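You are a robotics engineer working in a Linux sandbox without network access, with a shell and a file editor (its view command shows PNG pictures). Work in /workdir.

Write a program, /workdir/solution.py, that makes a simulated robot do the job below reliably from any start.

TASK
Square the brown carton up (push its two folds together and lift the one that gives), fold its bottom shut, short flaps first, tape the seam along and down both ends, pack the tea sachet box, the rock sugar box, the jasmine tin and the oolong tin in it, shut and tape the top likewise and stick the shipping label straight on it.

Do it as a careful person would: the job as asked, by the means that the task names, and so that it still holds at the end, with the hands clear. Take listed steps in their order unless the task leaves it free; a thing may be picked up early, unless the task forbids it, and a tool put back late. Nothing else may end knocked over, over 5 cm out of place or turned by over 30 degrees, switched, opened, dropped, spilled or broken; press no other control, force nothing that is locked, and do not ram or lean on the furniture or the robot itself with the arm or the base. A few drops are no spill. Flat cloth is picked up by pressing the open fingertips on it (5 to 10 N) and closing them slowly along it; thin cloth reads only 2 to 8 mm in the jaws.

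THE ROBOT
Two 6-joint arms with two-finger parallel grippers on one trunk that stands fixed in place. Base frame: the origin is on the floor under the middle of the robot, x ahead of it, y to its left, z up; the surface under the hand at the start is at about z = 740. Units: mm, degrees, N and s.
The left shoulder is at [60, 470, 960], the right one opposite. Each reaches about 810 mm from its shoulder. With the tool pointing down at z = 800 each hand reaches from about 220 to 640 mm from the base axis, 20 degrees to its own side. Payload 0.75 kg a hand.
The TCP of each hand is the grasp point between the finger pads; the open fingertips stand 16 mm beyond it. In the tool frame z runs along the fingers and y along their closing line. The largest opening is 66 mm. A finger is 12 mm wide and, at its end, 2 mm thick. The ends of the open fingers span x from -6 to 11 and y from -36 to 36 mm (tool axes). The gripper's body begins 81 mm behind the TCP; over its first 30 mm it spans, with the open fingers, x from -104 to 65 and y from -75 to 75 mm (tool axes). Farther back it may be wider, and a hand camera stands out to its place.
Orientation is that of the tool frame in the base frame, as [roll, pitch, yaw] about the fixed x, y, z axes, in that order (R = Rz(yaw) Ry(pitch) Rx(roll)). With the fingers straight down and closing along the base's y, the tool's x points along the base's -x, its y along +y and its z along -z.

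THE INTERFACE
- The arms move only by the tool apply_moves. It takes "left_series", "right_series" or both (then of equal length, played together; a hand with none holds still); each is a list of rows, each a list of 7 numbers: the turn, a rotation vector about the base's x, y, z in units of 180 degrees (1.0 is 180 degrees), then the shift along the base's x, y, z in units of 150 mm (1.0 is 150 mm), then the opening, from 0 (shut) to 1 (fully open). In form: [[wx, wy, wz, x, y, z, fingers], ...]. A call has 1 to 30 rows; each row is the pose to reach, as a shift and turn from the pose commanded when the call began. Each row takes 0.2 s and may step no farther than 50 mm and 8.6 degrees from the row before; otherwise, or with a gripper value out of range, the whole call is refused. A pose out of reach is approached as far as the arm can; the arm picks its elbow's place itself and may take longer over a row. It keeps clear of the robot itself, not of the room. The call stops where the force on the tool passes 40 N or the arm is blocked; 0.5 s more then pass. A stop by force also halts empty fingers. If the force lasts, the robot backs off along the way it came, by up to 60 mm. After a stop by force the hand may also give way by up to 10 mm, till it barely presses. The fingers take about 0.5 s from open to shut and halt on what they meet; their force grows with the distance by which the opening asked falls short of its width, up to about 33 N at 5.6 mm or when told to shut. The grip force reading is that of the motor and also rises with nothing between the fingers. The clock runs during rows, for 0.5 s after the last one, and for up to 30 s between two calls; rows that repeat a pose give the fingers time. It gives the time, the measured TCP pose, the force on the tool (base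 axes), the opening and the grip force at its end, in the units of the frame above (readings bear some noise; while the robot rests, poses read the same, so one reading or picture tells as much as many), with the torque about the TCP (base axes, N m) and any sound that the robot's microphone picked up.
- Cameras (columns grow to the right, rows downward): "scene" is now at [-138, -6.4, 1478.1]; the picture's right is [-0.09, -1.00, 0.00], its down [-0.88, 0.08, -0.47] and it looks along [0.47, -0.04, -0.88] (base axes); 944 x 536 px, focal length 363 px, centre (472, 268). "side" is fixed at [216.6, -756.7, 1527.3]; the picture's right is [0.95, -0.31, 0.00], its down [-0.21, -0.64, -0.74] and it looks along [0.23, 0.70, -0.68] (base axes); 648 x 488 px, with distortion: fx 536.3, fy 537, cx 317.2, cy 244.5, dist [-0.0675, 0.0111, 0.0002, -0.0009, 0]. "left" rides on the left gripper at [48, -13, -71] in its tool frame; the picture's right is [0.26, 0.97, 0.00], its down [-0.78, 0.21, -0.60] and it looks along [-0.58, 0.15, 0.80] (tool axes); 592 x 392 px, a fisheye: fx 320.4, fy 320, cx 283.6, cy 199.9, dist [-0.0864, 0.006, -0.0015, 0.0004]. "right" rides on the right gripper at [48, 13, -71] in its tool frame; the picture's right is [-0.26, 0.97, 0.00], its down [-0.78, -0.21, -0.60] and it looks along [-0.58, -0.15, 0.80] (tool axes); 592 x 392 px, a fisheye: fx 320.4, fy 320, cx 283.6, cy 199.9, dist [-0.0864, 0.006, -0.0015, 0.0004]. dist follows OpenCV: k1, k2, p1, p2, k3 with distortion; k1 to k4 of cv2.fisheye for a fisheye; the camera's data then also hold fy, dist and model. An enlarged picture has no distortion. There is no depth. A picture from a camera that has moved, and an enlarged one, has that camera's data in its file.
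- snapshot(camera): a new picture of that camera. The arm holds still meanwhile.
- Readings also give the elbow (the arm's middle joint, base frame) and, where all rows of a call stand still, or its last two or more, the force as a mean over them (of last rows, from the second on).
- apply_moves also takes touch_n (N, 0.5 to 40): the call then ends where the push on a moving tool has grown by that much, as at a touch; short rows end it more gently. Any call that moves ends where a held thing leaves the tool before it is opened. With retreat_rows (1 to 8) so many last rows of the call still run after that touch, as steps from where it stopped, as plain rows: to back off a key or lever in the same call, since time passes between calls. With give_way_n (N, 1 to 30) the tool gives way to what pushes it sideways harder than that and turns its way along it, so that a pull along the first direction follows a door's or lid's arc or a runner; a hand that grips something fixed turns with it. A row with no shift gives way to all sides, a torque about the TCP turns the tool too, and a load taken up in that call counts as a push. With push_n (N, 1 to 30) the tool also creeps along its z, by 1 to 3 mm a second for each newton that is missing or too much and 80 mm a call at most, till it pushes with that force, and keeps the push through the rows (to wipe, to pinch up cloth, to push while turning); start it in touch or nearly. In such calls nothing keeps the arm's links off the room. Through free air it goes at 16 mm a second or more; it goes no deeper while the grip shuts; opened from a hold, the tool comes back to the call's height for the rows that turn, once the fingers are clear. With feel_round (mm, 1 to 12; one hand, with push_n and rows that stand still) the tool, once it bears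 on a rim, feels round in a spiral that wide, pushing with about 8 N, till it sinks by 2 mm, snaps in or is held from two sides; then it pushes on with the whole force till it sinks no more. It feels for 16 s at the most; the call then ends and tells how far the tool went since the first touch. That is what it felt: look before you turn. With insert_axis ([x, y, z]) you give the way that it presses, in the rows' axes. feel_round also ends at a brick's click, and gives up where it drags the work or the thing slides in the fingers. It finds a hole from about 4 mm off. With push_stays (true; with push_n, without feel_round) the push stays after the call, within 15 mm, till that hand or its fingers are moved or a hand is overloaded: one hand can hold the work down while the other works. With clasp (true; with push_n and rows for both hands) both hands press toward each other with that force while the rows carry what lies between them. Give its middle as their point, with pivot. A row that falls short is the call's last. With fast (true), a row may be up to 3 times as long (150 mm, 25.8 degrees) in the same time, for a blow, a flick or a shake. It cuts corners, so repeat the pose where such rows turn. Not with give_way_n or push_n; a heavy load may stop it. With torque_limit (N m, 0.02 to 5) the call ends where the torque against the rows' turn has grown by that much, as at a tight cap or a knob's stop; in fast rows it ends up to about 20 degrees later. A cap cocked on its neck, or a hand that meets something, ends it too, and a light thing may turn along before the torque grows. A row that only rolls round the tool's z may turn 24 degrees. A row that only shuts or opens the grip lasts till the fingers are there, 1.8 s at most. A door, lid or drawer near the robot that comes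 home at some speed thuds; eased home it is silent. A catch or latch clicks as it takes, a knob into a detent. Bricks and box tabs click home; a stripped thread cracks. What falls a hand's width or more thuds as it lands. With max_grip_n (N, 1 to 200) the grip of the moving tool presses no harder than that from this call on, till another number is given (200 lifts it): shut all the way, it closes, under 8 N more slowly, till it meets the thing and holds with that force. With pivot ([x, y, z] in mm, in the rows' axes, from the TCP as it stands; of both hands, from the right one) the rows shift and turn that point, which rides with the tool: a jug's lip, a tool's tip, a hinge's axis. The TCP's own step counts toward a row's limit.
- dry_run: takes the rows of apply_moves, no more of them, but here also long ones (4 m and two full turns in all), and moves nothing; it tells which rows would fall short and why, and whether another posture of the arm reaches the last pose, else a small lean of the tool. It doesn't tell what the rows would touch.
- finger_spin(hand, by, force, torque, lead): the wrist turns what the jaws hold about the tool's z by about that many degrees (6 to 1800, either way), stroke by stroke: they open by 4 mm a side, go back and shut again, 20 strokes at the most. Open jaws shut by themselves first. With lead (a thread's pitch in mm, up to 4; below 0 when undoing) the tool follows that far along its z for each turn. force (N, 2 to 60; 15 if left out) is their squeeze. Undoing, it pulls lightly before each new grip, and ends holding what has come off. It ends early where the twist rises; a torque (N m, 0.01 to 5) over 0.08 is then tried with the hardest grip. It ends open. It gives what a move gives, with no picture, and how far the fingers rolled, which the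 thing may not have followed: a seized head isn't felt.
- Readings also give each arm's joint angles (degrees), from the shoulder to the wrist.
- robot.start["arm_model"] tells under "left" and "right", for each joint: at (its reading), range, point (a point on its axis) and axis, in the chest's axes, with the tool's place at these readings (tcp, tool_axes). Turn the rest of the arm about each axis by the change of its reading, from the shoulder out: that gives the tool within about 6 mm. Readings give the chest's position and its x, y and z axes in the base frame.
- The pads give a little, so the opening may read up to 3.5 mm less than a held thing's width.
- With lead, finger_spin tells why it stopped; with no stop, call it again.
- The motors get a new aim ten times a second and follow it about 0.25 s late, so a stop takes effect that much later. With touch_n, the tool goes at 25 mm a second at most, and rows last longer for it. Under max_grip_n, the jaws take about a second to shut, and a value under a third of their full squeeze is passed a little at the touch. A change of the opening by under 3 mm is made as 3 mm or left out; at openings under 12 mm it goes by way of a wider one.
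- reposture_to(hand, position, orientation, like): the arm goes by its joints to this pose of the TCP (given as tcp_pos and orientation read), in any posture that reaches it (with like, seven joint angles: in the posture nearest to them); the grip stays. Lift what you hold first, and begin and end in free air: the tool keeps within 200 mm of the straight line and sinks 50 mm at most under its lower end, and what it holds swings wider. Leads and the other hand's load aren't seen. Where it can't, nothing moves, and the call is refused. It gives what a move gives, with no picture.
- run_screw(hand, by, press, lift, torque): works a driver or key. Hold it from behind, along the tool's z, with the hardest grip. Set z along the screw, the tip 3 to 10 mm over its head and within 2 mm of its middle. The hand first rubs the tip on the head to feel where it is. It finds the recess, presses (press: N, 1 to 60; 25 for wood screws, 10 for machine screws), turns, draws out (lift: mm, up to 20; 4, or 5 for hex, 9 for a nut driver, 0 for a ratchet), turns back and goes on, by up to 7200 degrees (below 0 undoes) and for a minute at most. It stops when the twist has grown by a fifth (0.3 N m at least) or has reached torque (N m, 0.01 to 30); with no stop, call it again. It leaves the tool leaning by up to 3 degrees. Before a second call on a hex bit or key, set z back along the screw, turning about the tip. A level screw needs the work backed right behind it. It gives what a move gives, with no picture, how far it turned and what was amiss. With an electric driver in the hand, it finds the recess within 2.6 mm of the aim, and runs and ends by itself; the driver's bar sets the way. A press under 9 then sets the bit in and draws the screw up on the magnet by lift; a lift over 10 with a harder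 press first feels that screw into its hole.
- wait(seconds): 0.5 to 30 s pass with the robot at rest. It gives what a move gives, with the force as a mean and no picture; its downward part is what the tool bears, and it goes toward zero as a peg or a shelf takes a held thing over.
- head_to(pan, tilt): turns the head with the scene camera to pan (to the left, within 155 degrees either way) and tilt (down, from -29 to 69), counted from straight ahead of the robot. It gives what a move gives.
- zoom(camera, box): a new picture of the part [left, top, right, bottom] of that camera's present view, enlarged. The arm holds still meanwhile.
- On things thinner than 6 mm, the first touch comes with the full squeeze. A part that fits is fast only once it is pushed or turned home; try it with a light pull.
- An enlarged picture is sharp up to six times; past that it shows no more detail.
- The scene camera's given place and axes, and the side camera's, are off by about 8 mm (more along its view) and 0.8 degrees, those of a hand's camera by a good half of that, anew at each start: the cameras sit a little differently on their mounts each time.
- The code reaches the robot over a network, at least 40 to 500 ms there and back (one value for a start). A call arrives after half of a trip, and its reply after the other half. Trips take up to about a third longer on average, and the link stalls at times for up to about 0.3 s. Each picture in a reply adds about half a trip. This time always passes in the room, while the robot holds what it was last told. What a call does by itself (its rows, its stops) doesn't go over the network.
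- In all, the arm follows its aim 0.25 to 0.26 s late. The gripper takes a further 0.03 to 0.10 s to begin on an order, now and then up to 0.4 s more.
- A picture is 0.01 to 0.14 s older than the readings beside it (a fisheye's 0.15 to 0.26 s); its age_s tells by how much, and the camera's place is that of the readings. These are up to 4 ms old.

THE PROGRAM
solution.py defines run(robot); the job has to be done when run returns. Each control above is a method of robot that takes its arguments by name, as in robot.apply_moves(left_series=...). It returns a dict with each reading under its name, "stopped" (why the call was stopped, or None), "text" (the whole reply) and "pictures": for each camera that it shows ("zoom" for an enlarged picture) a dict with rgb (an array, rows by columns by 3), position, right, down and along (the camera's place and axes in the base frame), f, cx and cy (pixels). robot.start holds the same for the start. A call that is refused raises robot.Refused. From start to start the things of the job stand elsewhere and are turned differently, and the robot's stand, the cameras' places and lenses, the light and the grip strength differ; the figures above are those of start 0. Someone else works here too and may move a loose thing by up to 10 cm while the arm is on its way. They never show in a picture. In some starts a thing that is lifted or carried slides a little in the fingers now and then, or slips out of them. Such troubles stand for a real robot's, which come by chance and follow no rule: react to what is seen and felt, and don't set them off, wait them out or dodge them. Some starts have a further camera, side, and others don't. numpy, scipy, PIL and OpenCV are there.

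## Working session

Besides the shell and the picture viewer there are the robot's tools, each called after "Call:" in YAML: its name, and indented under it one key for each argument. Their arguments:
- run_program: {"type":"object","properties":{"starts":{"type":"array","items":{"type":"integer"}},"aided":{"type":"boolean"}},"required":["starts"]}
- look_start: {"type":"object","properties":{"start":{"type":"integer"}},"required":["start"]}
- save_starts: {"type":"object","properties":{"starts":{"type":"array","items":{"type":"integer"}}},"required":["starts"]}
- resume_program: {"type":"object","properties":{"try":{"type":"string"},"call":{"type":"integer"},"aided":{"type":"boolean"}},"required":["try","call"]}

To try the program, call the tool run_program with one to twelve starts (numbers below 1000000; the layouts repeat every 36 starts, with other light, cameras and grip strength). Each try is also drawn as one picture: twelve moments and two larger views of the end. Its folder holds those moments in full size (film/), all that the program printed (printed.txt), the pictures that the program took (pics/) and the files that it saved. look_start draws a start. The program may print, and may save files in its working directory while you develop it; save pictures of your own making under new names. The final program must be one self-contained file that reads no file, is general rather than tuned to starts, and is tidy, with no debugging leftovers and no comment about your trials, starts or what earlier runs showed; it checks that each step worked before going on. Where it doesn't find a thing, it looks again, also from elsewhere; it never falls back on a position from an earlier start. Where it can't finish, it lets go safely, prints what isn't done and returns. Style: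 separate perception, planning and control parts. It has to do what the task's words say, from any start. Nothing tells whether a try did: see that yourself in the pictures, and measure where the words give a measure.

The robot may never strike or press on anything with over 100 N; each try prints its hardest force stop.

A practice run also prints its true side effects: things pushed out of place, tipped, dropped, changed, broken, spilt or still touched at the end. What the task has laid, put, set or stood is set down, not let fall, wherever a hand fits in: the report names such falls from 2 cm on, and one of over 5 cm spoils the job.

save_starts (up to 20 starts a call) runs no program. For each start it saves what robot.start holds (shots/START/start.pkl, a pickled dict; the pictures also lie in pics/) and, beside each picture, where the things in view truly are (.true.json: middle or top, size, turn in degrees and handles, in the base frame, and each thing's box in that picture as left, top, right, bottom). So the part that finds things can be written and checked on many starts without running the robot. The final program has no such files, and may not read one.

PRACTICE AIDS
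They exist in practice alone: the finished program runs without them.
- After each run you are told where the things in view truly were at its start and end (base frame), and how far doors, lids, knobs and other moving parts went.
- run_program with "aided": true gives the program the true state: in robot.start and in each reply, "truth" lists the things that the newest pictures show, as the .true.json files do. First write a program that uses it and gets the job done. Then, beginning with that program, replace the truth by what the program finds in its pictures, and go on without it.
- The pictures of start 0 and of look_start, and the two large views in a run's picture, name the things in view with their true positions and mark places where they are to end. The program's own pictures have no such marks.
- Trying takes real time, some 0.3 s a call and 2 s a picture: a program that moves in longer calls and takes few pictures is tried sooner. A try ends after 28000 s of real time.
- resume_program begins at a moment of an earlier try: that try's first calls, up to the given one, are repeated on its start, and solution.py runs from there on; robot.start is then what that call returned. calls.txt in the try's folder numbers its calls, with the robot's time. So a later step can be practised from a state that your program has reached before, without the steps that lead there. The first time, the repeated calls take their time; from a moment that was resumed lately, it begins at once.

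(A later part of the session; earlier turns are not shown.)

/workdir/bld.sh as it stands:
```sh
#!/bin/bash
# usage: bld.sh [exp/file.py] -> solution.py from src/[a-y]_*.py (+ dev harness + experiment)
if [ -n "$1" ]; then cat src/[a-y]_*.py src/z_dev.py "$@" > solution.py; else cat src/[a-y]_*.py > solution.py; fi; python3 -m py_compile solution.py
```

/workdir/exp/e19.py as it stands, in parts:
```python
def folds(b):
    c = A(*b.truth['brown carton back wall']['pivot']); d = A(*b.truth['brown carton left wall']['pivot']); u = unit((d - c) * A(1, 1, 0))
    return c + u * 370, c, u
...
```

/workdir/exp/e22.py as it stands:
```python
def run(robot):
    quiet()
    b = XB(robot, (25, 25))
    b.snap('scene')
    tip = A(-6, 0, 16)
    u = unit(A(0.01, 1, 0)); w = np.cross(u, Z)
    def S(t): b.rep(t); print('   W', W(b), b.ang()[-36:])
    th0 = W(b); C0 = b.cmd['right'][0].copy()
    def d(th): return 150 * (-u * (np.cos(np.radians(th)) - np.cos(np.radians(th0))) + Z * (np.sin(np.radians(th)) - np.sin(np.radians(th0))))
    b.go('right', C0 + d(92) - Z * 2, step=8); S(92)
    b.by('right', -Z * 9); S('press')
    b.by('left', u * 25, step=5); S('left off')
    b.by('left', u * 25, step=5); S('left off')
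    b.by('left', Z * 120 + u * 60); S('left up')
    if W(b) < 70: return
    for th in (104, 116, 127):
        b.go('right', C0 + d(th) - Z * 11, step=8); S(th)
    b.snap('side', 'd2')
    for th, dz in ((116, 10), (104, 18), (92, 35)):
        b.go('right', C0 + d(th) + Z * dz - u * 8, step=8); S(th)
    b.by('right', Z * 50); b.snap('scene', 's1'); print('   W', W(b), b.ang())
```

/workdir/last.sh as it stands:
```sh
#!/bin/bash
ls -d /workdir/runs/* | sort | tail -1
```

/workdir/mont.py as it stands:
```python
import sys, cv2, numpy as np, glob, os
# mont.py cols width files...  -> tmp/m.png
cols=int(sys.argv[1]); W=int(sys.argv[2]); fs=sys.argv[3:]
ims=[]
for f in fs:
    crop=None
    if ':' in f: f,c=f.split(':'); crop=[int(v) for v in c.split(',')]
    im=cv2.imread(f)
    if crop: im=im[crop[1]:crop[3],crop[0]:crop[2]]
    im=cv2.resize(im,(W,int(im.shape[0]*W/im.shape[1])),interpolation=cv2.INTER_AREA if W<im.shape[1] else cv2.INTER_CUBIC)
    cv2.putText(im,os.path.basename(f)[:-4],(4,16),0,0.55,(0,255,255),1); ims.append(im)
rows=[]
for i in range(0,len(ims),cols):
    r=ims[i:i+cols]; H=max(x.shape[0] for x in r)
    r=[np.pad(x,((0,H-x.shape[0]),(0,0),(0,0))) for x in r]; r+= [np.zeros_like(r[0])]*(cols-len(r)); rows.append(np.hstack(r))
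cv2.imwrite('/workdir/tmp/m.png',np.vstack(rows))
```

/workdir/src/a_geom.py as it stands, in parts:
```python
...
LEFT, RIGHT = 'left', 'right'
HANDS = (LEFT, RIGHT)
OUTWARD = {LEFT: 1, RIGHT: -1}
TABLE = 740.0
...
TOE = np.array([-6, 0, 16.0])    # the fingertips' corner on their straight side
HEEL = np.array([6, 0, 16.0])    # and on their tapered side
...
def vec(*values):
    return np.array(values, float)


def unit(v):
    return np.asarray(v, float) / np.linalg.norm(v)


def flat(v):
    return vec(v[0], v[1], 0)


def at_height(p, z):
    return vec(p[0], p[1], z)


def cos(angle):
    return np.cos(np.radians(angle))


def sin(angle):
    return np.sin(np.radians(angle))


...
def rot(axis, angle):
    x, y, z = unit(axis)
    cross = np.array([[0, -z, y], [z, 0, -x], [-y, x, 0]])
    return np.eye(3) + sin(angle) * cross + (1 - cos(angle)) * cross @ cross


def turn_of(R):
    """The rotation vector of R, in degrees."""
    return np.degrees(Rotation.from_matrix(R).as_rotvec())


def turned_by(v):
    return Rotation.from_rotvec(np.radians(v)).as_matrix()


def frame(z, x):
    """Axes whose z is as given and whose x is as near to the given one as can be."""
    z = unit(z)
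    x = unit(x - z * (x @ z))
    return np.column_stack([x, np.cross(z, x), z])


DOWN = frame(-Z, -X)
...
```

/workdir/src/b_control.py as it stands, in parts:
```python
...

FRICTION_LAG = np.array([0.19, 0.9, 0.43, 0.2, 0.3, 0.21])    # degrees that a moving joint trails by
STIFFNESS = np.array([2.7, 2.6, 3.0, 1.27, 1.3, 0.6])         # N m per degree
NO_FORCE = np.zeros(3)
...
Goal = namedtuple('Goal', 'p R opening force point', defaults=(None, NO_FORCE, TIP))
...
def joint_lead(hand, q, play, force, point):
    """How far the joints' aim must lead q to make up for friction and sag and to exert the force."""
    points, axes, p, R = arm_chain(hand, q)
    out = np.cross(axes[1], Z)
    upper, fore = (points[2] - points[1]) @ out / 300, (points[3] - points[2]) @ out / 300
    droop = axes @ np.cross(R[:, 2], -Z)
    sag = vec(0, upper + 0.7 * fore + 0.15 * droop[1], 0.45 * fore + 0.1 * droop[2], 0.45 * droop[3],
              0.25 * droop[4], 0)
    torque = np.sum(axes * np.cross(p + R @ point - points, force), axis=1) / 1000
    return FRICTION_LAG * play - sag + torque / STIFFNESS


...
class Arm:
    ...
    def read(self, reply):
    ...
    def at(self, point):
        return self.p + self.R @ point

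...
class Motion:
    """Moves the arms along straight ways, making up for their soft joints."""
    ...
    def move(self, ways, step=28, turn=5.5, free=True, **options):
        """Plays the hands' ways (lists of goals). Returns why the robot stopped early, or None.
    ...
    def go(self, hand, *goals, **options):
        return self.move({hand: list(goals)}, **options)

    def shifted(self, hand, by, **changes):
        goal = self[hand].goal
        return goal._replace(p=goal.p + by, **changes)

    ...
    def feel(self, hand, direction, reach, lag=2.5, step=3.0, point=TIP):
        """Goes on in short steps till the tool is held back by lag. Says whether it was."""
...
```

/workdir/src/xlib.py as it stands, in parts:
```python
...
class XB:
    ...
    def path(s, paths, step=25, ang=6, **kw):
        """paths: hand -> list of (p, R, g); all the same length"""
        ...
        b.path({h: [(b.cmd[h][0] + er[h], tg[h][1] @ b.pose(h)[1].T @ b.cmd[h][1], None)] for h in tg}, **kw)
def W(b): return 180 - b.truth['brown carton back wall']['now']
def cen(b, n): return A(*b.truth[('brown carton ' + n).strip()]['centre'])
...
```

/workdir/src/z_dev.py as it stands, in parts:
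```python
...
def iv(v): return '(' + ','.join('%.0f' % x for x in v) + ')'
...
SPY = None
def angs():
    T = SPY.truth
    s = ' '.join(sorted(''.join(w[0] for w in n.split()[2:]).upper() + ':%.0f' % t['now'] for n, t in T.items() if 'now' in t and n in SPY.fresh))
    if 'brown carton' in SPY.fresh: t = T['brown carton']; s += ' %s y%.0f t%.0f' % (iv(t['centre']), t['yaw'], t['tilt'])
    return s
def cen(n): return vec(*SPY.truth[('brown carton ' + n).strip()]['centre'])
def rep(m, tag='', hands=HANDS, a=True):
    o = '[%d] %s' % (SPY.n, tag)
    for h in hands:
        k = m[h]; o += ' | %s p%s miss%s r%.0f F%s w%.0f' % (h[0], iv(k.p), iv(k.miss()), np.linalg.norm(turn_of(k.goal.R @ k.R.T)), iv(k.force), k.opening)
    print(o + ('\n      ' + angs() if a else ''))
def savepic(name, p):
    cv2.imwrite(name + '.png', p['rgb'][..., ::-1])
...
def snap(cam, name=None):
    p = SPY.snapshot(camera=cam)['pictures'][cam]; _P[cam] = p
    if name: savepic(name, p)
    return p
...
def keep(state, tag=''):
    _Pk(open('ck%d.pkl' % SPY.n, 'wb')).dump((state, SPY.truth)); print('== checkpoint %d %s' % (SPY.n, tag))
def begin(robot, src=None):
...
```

```bash
cd /workdir; python3 - <<'E'
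s=open('src/b_control.py').read()
s=s.replace("FRICTION_LAG = np.array([0.19, 0.9, 0.43, 0.2, 0.3, 0.21])    # degrees that a moving joint trails by","FRICTION_LAG = np.array([0.18, 0.22, 0.13, 0.18, 0.25, 0.23])  # degrees that an unloaded joint trails by")
s=s.replace("    return FRICTION_LAG * play - sag + torque / STIFFNESS","    flex = torque / STIFFNESS\n    return (FRICTION_LAG + 0.72 * np.abs(sag - 0.3 * flex)) * play - 1.05 * sag + flex")
open('src/b_control.py','w').write(s)
s=open('src/z_dev.py').read()
s=s.replace("""    print(o + ('\\n      ' + angs() if a else ''))""","""    global _A
    n = angs(); print(o + ('\\n      ' + n if a and n != _A else '')); _A = n if a else _A
_A = ''""")
open('src/z_dev.py','w').write(s)
E
cat > exp/f1.py <<'E'
def press_goal(hand, tip, u, tilt, point=TOE, force=NO_FORCE):
    s = OUTWARD[hand]
    R = rot(np.cross(u, Z), -s * tilt) @ frame(-Z, s * u)
    return Goal(tip - R @ point, R, 6.6, force, point)
def W(): return 180 - SPY.truth['brown carton back wall']['now']
def folds():
    c = vec(*SPY.truth['brown carton back wall']['pivot']); d = vec(*SPY.truth['brown carton left wall']['pivot']); u = unit(flat(d - c))
    return at_height(c + u * 370, TABLE), at_height(c, TABLE), u
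def run(robot):
    begin(robot); m = Motion(SPY)
    SPY.head_to(pan=0, tilt=52); snap('scene')
    a, c, u = folds(); ends = {LEFT: a, RIGHT: c}
    m.move({h: [press_goal(h, ends[h] + u * OUTWARD[h] * 14 + Z * 40, u, 18)] for h in HANDS})
    m.move({h: [m.shifted(h, -Z * 25)] for h in HANDS}); rep(m, 'low')
    zt = {}
    for h in HANDS:
        m.feel(h, -Z, 25); zt[h] = m[h].at(TOE)[2]; rep(m, 'touch', [h], 0)
    print(zt)
    def dz(): return '%.1f %.1f' % tuple(m[h].at(TOE)[2] - zt[h] for h in HANDS)
    for hr in (6.5, 7.5, 5.5, 6.5):
        a, c, u = folds(); tip = {LEFT: at_height(a + u * 10, zt[LEFT]), RIGHT: at_height(c - u * 10, zt[RIGHT] + hr)}
        down = {LEFT: -Z * 4, RIGHT: NO_FORCE}
        m.move({h: [press_goal(h, tip[h] + Z * 12, u, 18)] for h in HANDS}); print('up', dz())
        m.move({h: [press_goal(h, tip[h], u, 18, force=down[h])] for h in HANDS}, step=4, free=False); print('level', dz())
        for k in range(4):
            m.move({h: [m.shifted(h, -u * OUTWARD[h] * 4)] for h in HANDS}, free=False); print(' meet', dz(), '%.1f' % ((m[LEFT].at(TOE) - m[RIGHT].at(TOE)) @ u))
        tip = {h: tip[h] + u * (u @ (m[h].at(TOE) - tip[h])) for h in HANDS}
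        for F in (10, 20, 28):
            m.move({h: [press_goal(h, tip[h], u, 18, force=-u * OUTWARD[h] * F + down[h])] for h in HANDS}, free=False); rep(m, '%d %s' % (F, dz()), a=0)
        B = tip[RIGHT] + u * 150
        def arc(th): return B + 150 * (-u * cos(th) + Z * sin(th))
        m.go(RIGHT, press_goal(RIGHT, arc(16), u, 18, force=u * 26), step=6, free=False); rep(m, 'lift', a=0); print(W(), (m[LEFT].at(TOE) - m[RIGHT].at(TOE)) @ u)
        if W() > 6: break
        m.move({RIGHT: [press_goal(RIGHT, arc(2), u, 18, force=u * 10)], LEFT: [m[LEFT].goal._replace(force=-u * 10)]}, step=8, free=False)
        m.move({h: [press_goal(h, tip[h] + u * OUTWARD[h] * 12 + Z * 3, u, 18)] for h in HANDS})
    else: return
    keep(m)
    H0 = m[LEFT].at(HEEL) + Z * 2
    for th, shift, tl, F in ((24, 0, 18, 20), (32, 10, 18, 13), (45, 30, 22, 10), (58, 50, 34, 9), (70, 55, 42, 7), (80, 55, 42, 6)):
        d = unit(u * 370 - (arc(th) - tip[RIGHT]))
        m.move({LEFT: [press_goal(LEFT, H0 - u * (shift + 12 * (cos(18) - cos(tl))), u, tl, HEEL, -u * F * (d @ u) - Z)],
                RIGHT: [press_goal(RIGHT, arc(th) - u * shift, u, 18, force=d * F)]}, step=8, free=False); rep(m, '%d W%d' % (th, W()), a=0)
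    m.go(RIGHT, press_goal(RIGHT, arc(90) - u * 55, u, 18, force=-Z * 11 + u * 2), step=8, free=False); rep(m, 90)
    m.go(LEFT, m.shifted(LEFT, u * 50 + Z * 5, force=NO_FORCE), step=6); m.shift(LEFT, Z * 150 + u * 20); rep(m, 'left off')
    if W() < 60: return
    for th in (105, 120, 135, 147):
        n = unit(B - arc(th))
        m.go(RIGHT, press_goal(RIGHT, arc(th) - u * 55, u, 18, force=n * 7 - Z * 4), step=8, free=False); rep(m, '%d W%d' % (th, W()), [RIGHT], 0)
    for th in (130, 115, 100, 85):
        m.go(RIGHT, press_goal(RIGHT, arc(th) - u * 55 + Z * (147 - th) * 0.15, u, 18), step=8, free=False); rep(m, '%d W%d' % (th, W()), [RIGHT], 0)
    m.shift(RIGHT, Z * 60); snap('scene', 's1'); rep(m, 'end'); keep(m)
E
./bld.sh exp/f1.py
```

```text
(no output)
```

Call:
run_program:
  starts: [31]
  aided: true

```text
start 31: the program ran to its end; ended at 95 s after 77 calls; force stops 0; side effects: none; picture: runs/038_start31/film.png
truly, at the start (base frame, mm): brown carton middle [386.0, -51.0, 742.0], turned -97.0 degrees; tea sachet box middle [402.0, 186.0, 761.0], turned 145.0 degrees; brown carton inside top [342.0, -46.0, 818.0], turned -97.0 degrees; rock sugar box middle [474.0, 331.0, 758.0], turned 97.0 degrees; jasmine tin middle [388.0, 337.0, 761.0], turned 116.0 degrees; oolong tin middle [539.0, 159.0, 761.0], turned 124.0 degrees; shipping label middle [653.0, -323.0, 815.0], turned -103.0 degrees; brown carton back bottom flap middle [280.0, -189.0, 751.0], turned to 0.0 degrees (shut 90.0, open 0.0); brown carton back wall middle [368.0, -200.0, 751.0], turned to 178.0 degrees (shut 90.0, open 0.0); brown carton front bottom flap middle [298.0, -40.0, 742.0], turned to 0.0 degrees (shut 90.0, open 0.0); brown carton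 left bottom flap middle [306.0, -6.0, 748.0], turned to 0.0 degrees (shut 90.0, open 0.0); brown carton left wall middle [390.0, -16.0, 748.0], turned to 2.0 degrees (shut 90.0, open 0.0); brown carton back top flap middle [456.0, -211.0, 751.0], turned to 0.0 degrees (shut 90.0, open 0.0); brown carton front top flap middle [474.0, -62.0, 742.0], turned to 0.0 degrees (shut 90.0, open 0.0); brown carton left top flap middle [475.0, -26.0, 748.0], turned to 0.0 degrees (shut 90.0, open 0.0); red tape gun middle [429.0, -392.0, 769.0], turned -9.0 degrees
truly, at the end (base frame, mm): brown carton middle [377.0, -134.0, 742.0], turned -91.0 degrees; tea sachet box middle [402.0, 186.0, 761.0], turned 145.0 degrees; brown carton inside top [333.0, -133.0, 818.0], turned -91.0 degrees; rock sugar box middle [474.0, 331.0, 758.0], turned 97.0 degrees; jasmine tin middle [388.0, 337.0, 761.0], turned 116.0 degrees; oolong tin middle [539.0, 159.0, 761.0], turned 124.0 degrees; shipping label middle [653.0, -323.0, 815.0], turned -103.0 degrees; brown carton left wall middle [379.0, -28.0, 819.0], turned to 85.6 degrees (shut 90.0, open 0.0); brown carton left top flap middle [464.0, -29.0, 819.0], turned to 0.0 degrees (shut 90.0, open 0.0); brown carton left bottom flap middle [294.0, -26.0, 819.0], turned to 0.0 degrees (shut 90.0, open 0.0); brown carton back wall middle [377.0, -145.0, 895.0], turned to 94.4 degrees (shut 90.0, open 0.0); brown carton right wall middle [375.0, -251.0, 818.0], turned to 85.6 degrees (shut 90.0, open 0.0); brown carton back top flap middle [466.0, -147.0, 895.0], turned to 0.0 degrees (shut 90.0, open 0.0); brown carton back bottom flap middle [288.0, -143.0, 895.0], turned to 0.0 degrees (shut 90.0, open 0.0); brown carton right top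 flap middle [460.0, -253.0, 818.0], turned to 0.2 degrees (shut 90.0, open 0.0); brown carton right bottom flap middle [290.0, -249.0, 818.0], turned to 0.2 degrees (shut 90.0, open 0.0)
truly, parts that move: brown carton back bottom flap turns from 90 (shut) to 0 (open) degrees: 0 at the start, 0 to 0 on the way, 0 at the end; brown carton back wall turns from 90 (shut) to 0 (open) degrees: 178 at the start, 45 to 178 on the way, 94.4 at the end; brown carton front bottom flap turns from 90 (shut) to 0 (open) degrees: 0 at the start, 0 to 0.1 on the way, 0.1 at the end; brown carton left bottom flap turns from 90 (shut) to 0 (open) degrees: 0 at the start, 0 to 0.1 on the way, 0 at the end; brown carton left wall turns from 90 (shut) to 0 (open) degrees: 2 at the start, 2 to 135.1 on the way, 85.6 at the end; brown carton back top flap turns from 90 (shut) to 0 (open) degrees: 0 at the start, 0 to 0 on the way, 0 at the end; brown carton front top flap turns from 90 (shut) to 0 (open) degrees: 0 at the start, 0 to 0.1 on the way, 0.1 at the end; brown carton left top flap turns from 90 (shut) to 0 (open) degrees: 0 at the start, 0 to 0 on the way, 0 at the end
```

```bash
cd /workdir; D=$(./last.sh); cat $D/log.txt | cut -c1-200
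```

```text
[4] low | l p(402,84,770) miss(0,-1,-1) r0 F(1,-1,1) w7 | r p(350,-334,769) miss(1,0,-0) r0 F(-1,-0,1) w6
      BBF:0 BTF:0 BW:178 FBF:0 FTF:0 LBF:0 LTF:0 LW:2 (386,-51,742) y-97 t0
[8] touch | l p(402,84,761) miss(0,-1,-4) r0 F(-7,9,12) w6
[12] touch | r p(352,-334,759) miss(-1,1,-3) r0 F(-8,-9,20) w7
{'left': np.float64(747.4001943570738), 'right': np.float64(745.9746650383883)}
up 9.9 16.1
level 0.2 8.1
 meet 0.1 8.0 386.6
 meet -0.2 8.1 382.0
 meet -0.0 7.8 376.7
 meet 0.2 7.1 369.9
[19] 10 1.4 9.8 | l p(399,66,762) miss(2,8,-1) r1 F(4,-2,-2) w7 | r p(357,-307,769) miss(-3,-7,-3) r1 F(-1,-2,1) w6
[20] 20 6.8 12.5 | l p(392,54,767) miss(10,21,-7) r2 F(2,-1,-2) w7 | r p(359,-299,772) miss(-6,-15,-6) r2 F(-2,-0,0) w6
[21] 28 14.6 14.2 | l p(389,43,775) miss(13,32,-14) r4 F(0,-0,-2) w7 | r p(360,-292,773) miss(-7,-22,-8) r3 F(-1,-0,-1) w6
[22] lift | l p(389,42,776) miss(12,33,-15) r4 F(-0,-1,-2) w7 | r p(362,-282,822) miss(-8,-27,-15) r4 F(-0,-0,-2) w6
2.0 301.9611995627507
up 12.5 17.7
level 0.3 7.6
 meet 0.0 8.4 386.2
 meet -0.0 7.9 381.5
 meet 0.0 8.2 376.5
 meet 0.2 8.1 370.8
[31] 10 1.6 10.2 | l p(396,54,762) miss(-1,9,-1) r1 F(4,-2,1) w7 | r p(358,-321,769) miss(-3,-6,-3) r1 F(-2,-1,1) w6
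[32] 20 5.8 12.8 | l p(387,42,766) miss(8,22,-6) r2 F(2,-1,-2) w7 | r p(360,-314,772) miss(-5,-14,-5) r2 F(-2,-1,0) w6
[33] 28 11.5 14.3 | l p(384,32,772) miss(11,31,-11) r4 F(-0,2,-2) w7 | r p(361,-307,773) miss(-5,-20,-7) r2 F(-1,-0,-0) w6
[34] lift | l p(384,32,773) miss(11,32,-12) r4 F(1,-1,-3) w7 | r p(361,-297,820) miss(-5,-25,-12) r3 F(-0,0,-2) w6
2.0 306.3242344457649
up 12.2 16.1
level 0.5 6.8
 meet 0.3 5.6 385.6
 meet 0.5 5.7 381.5
 meet 0.3 6.5 374.8
 meet 0.3 6.5 368.8
[43] 10 2.0 7.9 | l p(388,41,763) miss(-1,7,-2) r1 F(4,-1,-1) w7 | r p(366,-334,767) miss(-2,-9,-2) r1 F(-3,-3,1) w6
[44] 20 2.5 8.5 | l p(389,40,763) miss(-2,7,-2) r2 F(4,13,-3) w7 | r p(367,-333,768) miss(-4,-9,-3) r1 F(-2,-16,2) w6
[45] 28 15.3 12.8 | l p(377,17,775) miss(10,31,-15) r4 F(0,2,-3) w7 | r p(367,-314,772) miss(-3,-28,-7) r3 F(-2,-0,1) w6
[46] lift | l p(377,16,776) miss(9,32,-16) r5 F(1,1,-2) w7 | r p(365,-311,816) miss(-1,-26,-9) r3 F(0,-1,-3) w6
2.0 304.66501324070896
up 12.1 17.6
level 0.7 8.6
 meet 0.7 7.0 386.2
 meet 0.7 7.0 382.0
 meet 0.5 5.9 375.6
 meet 0.7 5.9 368.6
[55] 10 2.5 7.5 | l p(375,23,763) miss(-1,8,-2) r2 F(4,-2,-1) w7 | r p(375,-351,767) miss(-1,-9,-1) r1 F(-2,-3,2) w6
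[56] 20 3.6 7.8 | l p(376,23,764) miss(-3,7,-3) r2 F(-1,14,-2) w7 | r p(376,-351,767) miss(-2,-9,-1) r1 F(-3,-17,1) w6
[57] 28 4.8 7.9 | l p(381,23,765) miss(-7,8,-5) r2 F(2,23,-2) w7 | r p(376,-351,767) miss(-2,-9,-1) r1 F(-3,-25,1) w6
[58] lift | l p(382,23,766) miss(-9,8,-6) r3 F(1,19,-3) w7 | r p(375,-344,812) miss(-1,-10,-5) r1 F(-1,-20,1) w6
20.5 344.19348424889995
== checkpoint 58 
[59] 24 W31 | l p(392,16,775) miss(-10,6,-7) r2 F(-4,23,0) w7 | r p(374,-341,829) miss(-0,-6,-2) r1 F(-3,-18,4) w6
[60] 32 W37 | l p(385,6,772) miss(-3,7,-4) r1 F(-2,16,0) w7 | r p(373,-341,846) miss(1,-6,-1) r1 F(-1,-10,2) w6
[61] 45 W50 | l p(383,-14,771) miss(-0,8,-3) r1 F(-1,11,1) w7 | r p(374,-342,871) miss(0,-4,1) r0 F(-0,-6,1) w6
[62] 58 W62 | l p(382,-28,767) miss(1,4,1) r0 F(1,1,-1) w7 | r p(372,-335,891) miss(2,-4,2) r1 F(-0,-3,-2) w6
[63] 70 W75 | l p(381,-31,765) miss(2,2,2) r0 F(1,2,1) w7 | r p(373,-313,904) miss(1,-3,3) r1 F(0,-2,-2) w6
[64] 80 W84 | l p(382,-30,764) miss(1,1,3) r0 F(-1,2,-0) w7 | r p(372,-288,912) miss(2,-3,2) r0 F(-3,-3,1) w6
[65] 90 | l p(386,-26,764) miss(-4,-2,3) r1 F(0,8,1) w7 | r p(373,-271,910) miss(1,7,6) r1 F(-6,-10,14) w6
      BBF:0 BTF:0 BW:89 FBF:0 FTF:0 LBF:0 LTF:0 LW:91 (377,-151,746) y-92 t2
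[67] left off | l p(383,41,923) miss(-0,0,-1) r1 F(0,-1,-2) w7 | r p(373,-265,910) miss(1,1,6) r1 F(-2,-2,10) w6
      BBF:0 BTF:0 BW:89 FBF:0 FTF:0 LBF:0 LTF:0 LW:91 (376,-150,742) y-92 t0
[68] 105 W105 | r p(373,-230,905) miss(1,4,5) r1 F(1,-0,12) w5
[69] 120 W126 | r p(369,-198,882) miss(5,9,14) r2 F(-2,-1,5) w6
[70] 135 W135 | r p(374,-170,868) miss(0,11,4) r1 F(-4,-8,18) w6
[71] 147 W135 | r p(382,-147,867) miss(-9,8,-19) r2 F(-8,-14,34) w6
[72] 130 W125 | r p(376,-169,883) miss(-2,1,0) r0 F(2,3,-1) w6
[73] 115 W107 | r p(376,-202,907) miss(-2,1,-0) r0 F(3,1,0) w6
[74] 100 W86 | r p(376,-238,920) miss(-2,-0,0) r0 F(4,2,-1) w6
[75] 85 W85 | r p(376,-277,924) miss(-2,-1,0) r0 F(3,1,-1) w6
[77] end | l p(384,41,929) miss(-2,1,-7) r1 F(2,-1,-2) w7 | r p(376,-279,985) miss(-2,2,-0) r1 F(-1,0,-2) w6
      BBF:0 BTF:0 BW:94 LBF:0 LTF:0 LW:86 RBF:0 RTF:0 RW:86 (377,-134,742) y-91 t0
== checkpoint 77 
```

```bash
cd /workdir
cat > exp/lib1.py <<'E'
Pose = namedtuple('Pose', 'p R')
def clasp_goals(box, axis, half, spot, lean, cone=40, gap=0, force=0, opening=56):
    """axis, spot, lean in the carton's axes; axis points to the left hand"""
    out = {}
    for h in HANDS:
        n, r = box.R @ axis * OUTWARD[h], box.R @ lean
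        R = frame(-(n * cos(cone) + r * sin(cone)), r)
        out[h] = Goal(box.p + box.R @ spot + n * (half + gap) - R @ HEEL, R, opening, -n * force, HEEL)
    return out
def ways(gs): return {h: [g[h] for g in gs] for h in HANDS}
def tween(a, b, n):
    v = turn_of(b.R @ a.R.T)
    return [Pose(a.p + (b.p - a.p) * f, turned_by(v * f) @ a.R) for f in np.arange(1, n + 1) / n]
def carry(m, box, axis, half, spot, lean, path, cone=40, F=8):
    def G(b, **kw): return clasp_goals(b, axis, half, spot, lean, cone, **kw)
    up = Pose(box.p + Z * 110, box.R)
    m.move(ways([G(up, gap=45)])); m.move(ways([G(box, gap=30)])); rep(m, 'pre')
    m.move(ways([G(box, gap=8)]), step=10)
    m.move(ways([G(box, gap=0), G(box, force=F)]), step=4, free=False); rep(m, 'clasp')
    for P in path:
        m.move(ways([G(p, force=F) for p in P]), step=14, turn=4, free=False); rep(m, 'carry'); print('   ', m[LEFT].q, m[RIGHT].q)
    end = path[-1][-1]
    m.move(ways([G(end, gap=0), G(end, gap=30)]), step=6); rep(m, 'let go')
    m.move(ways([G(Pose(end.p + Z * 60, end.R), gap=60)]))
def bottom_up(c, beta):
    t = vec(-cos(beta), sin(beta), 0)
    return Pose(at_height(c, TABLE + 126), frame(-Z, t))
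def park(m):
    m.move({h: [Goal(vec(300, 360 * OUTWARD[h], 1020), DOWN)] for h in HANDS})
def show():
    for n, t in SPY.truth.items():
        if 'carton' in n and n in SPY.fresh and ('wall' in n or 'inside' in n or n == 'brown carton'): print('   ', n[13:], iv(t['centre']), iv(100 * vec(*t['axis'])) if 'axis' in t else '')
E
cat > exp/f3.py <<'E'
def run(robot):
    m = begin(robot, (38, 77)); snap('scene')
    l, r = cen('left wall'), cen('right wall'); u = unit(flat(l - r))
    box = Pose((l + r) / 2, frame(np.cross(u, Z), u))
    end = bottom_up(vec(365, -40, 0), 60)
    a, b = Pose(vec(365, -90, 905), box.R), Pose(vec(365, -40, 905), end.R)
    lean = Y * cos(55) - Z * sin(55)
    carry(m, box, X, 110, Y * 25, lean, [[Pose(box.p + Z * 40, box.R), a], tween(a, b, 10), [Pose(end.p + Z * 10, end.R), Pose(end.p - Z * 2, end.R)]])
    snap('side', 'a0'); park(m); snap('scene', 'a1'); rep(m, 'parked'); show(); keep(m)
E
./bld.sh exp/lib1.py exp/f3.py
```

```text
(no output)
```

Call:
resume_program:
  try: "038_start31"
  call: 77
  aided: true

```text
start 31: the program crashed; ended at 103 s after 3 calls; force stops 0; side effects: none; picture: runs/039_start31/film.png
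truly, at the start (base frame, mm): brown carton middle [386.0, -51.0, 742.0], turned -97.0 degrees; tea sachet box middle [402.0, 186.0, 761.0], turned 145.0 degrees; brown carton inside top [342.0, -46.0, 818.0], turned -97.0 degrees; rock sugar box middle [474.0, 331.0, 758.0], turned 97.0 degrees; jasmine tin middle [388.0, 337.0, 761.0], turned 116.0 degrees; oolong tin middle [539.0, 159.0, 761.0], turned 124.0 degrees; shipping label middle [653.0, -323.0, 815.0], turned -103.0 degrees; brown carton back bottom flap middle [280.0, -189.0, 751.0], turned to 0.0 degrees (shut 90.0, open 0.0); brown carton back wall middle [368.0, -200.0, 751.0], turned to 178.0 degrees (shut 90.0, open 0.0); brown carton front bottom flap middle [298.0, -40.0, 742.0], turned to 0.0 degrees (shut 90.0, open 0.0); brown carton left bottom flap middle [306.0, -6.0, 748.0], turned to 0.0 degrees (shut 90.0, open 0.0); brown carton left wall middle [390.0, -16.0, 748.0], turned to 2.0 degrees (shut 90.0, open 0.0); brown carton back top flap middle [456.0, -211.0, 751.0], turned to 0.0 degrees (shut 90.0, open 0.0); brown carton front top flap middle [474.0, -62.0, 742.0], turned to 0.0 degrees (shut 90.0, open 0.0); brown carton left top flap middle [475.0, -26.0, 748.0], turned to 0.0 degrees (shut 90.0, open 0.0); red tape gun middle [429.0, -392.0, 769.0], turned -9.0 degrees
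truly, at the end (base frame, mm): brown carton middle [377.0, -134.0, 742.0], turned -91.0 degrees; tea sachet box middle [402.0, 186.0, 761.0], turned 145.0 degrees; brown carton inside top [333.0, -133.0, 818.0], turned -91.0 degrees; rock sugar box middle [474.0, 331.0, 758.0], turned 97.0 degrees; jasmine tin middle [388.0, 337.0, 761.0], turned 116.0 degrees; oolong tin middle [539.0, 159.0, 761.0], turned 124.0 degrees; shipping label middle [653.0, -323.0, 815.0], turned -103.0 degrees; brown carton right wall middle [375.0, -251.0, 818.0], turned to 85.6 degrees (shut 90.0, open 0.0); brown carton left wall middle [379.0, -28.0, 819.0], turned to 85.6 degrees (shut 90.0, open 0.0); brown carton right bottom flap middle [290.0, -249.0, 818.0], turned to 0.2 degrees (shut 90.0, open 0.0); brown carton right top flap middle [460.0, -253.0, 818.0], turned to 0.2 degrees (shut 90.0, open 0.0); brown carton back wall middle [377.0, -145.0, 895.0], turned to 94.4 degrees (shut 90.0, open 0.0); brown carton left top flap middle [464.0, -29.0, 819.0], turned to 0.0 degrees (shut 90.0, open 0.0); brown carton left bottom flap middle [294.0, -26.0, 819.0], turned to 0.0 degrees (shut 90.0, open 0.0); brown carton back bottom flap middle [288.0, -143.0, 895.0], turned to 0.0 degrees (shut 90.0, open 0.0); brown carton back top flap middle [466.0, -147.0, 895.0], turned to 0.0 degrees (shut 90.0, open 0.0)
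truly, parts that move: brown carton back bottom flap turns from 90 (shut) to 0 (open) degrees: 0 at the start, 0 to 0 on the way, 0 at the end; brown carton back wall turns from 90 (shut) to 0 (open) degrees: 178 at the start, 45 to 178 on the way, 94.4 at the end; brown carton front bottom flap turns from 90 (shut) to 0 (open) degrees: 0 at the start, 0 to 0.1 on the way, 0.1 at the end; brown carton left bottom flap turns from 90 (shut) to 0 (open) degrees: 0 at the start, 0 to 0.1 on the way, 0 at the end; brown carton left wall turns from 90 (shut) to 0 (open) degrees: 2 at the start, 2 to 135.1 on the way, 85.6 at the end; brown carton back top flap turns from 90 (shut) to 0 (open) degrees: 0 at the start, 0 to 0 on the way, 0 at the end; brown carton front top flap turns from 90 (shut) to 0 (open) degrees: 0 at the start, 0 to 0.1 on the way, 0.1 at the end; brown carton left top flap turns from 90 (shut) to 0 (open) degrees: 0 at the start, 0 to 0 on the way, 0 at the end
Traceback (most recent call last):
  File "solution.py", line 455, in run
    carry(m, box, X, 110, Y * 25, lean, [[Pose(box.p + Z * 40, box.R), a], tween(a, b, 10), [Pose(end.p + Z * 10, end.R), Pose(end.p - Z * 2, end.R)]])
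    ~~~~~^^^^^^^^^^^^^^^^^^^^^^^^^^^^^^^^^^^^^^^^^^^^^^^^^^^^^^^^^^^^^^^^^^^^^^^^^^^^^^^^^^^^^^^^^^^^^^^^^^^^^^^^^^^^^^^^^^^^^^^^^^^^^^^^^^^^^^^^^^^^^^
  File "solution.py", line 432, in carry
    m.move(ways([G(up, gap=45)])); m.move(ways([G(box, gap=30)])); rep(m, 'pre')
                                   ~~~~~~^^^^^^^^^^^^^^^^^^^^^^^^
  File "solution.py", line 281, in move
    plans = {hand: self[hand].plan(goals) for hand, goals in self.cut(ways, step, turn).items()}
                   ~~~~~~~~~~~~~~~^^^^^^^
  File "solution.py", line 219, in plan
    raise Unreachable(f'the {self.hand} arm cannot reach {np.round(goal.p)}')
<run_path>.Unreachable: the left arm cannot reach [375.  28. 929.]
```

```bash
cd /workdir; D=$(./last.sh); cat $D/log.txt | cut -c1-200; python3 mont.py 2 700 $D/a0.png $D/a1.png
```

```text
[ WARN:0@0.013] global loadsave.cpp:275 findDecoder imread_('/workdir/runs/039_start31/a0.png'): can't open/read file: check file path/integrity
Traceback (most recent call last):
  File "/workdir/mont.py", line 10, in <module>
    im=cv2.resize(im,(W,int(im.shape[0]*W/im.shape[1])),interpolation=cv2.INTER_AREA if W<im.shape[1] else cv2.INTER_CUBIC)
                            ^^^^^^^^
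AttributeError: 'NoneType' object has no attribute 'shape'
```

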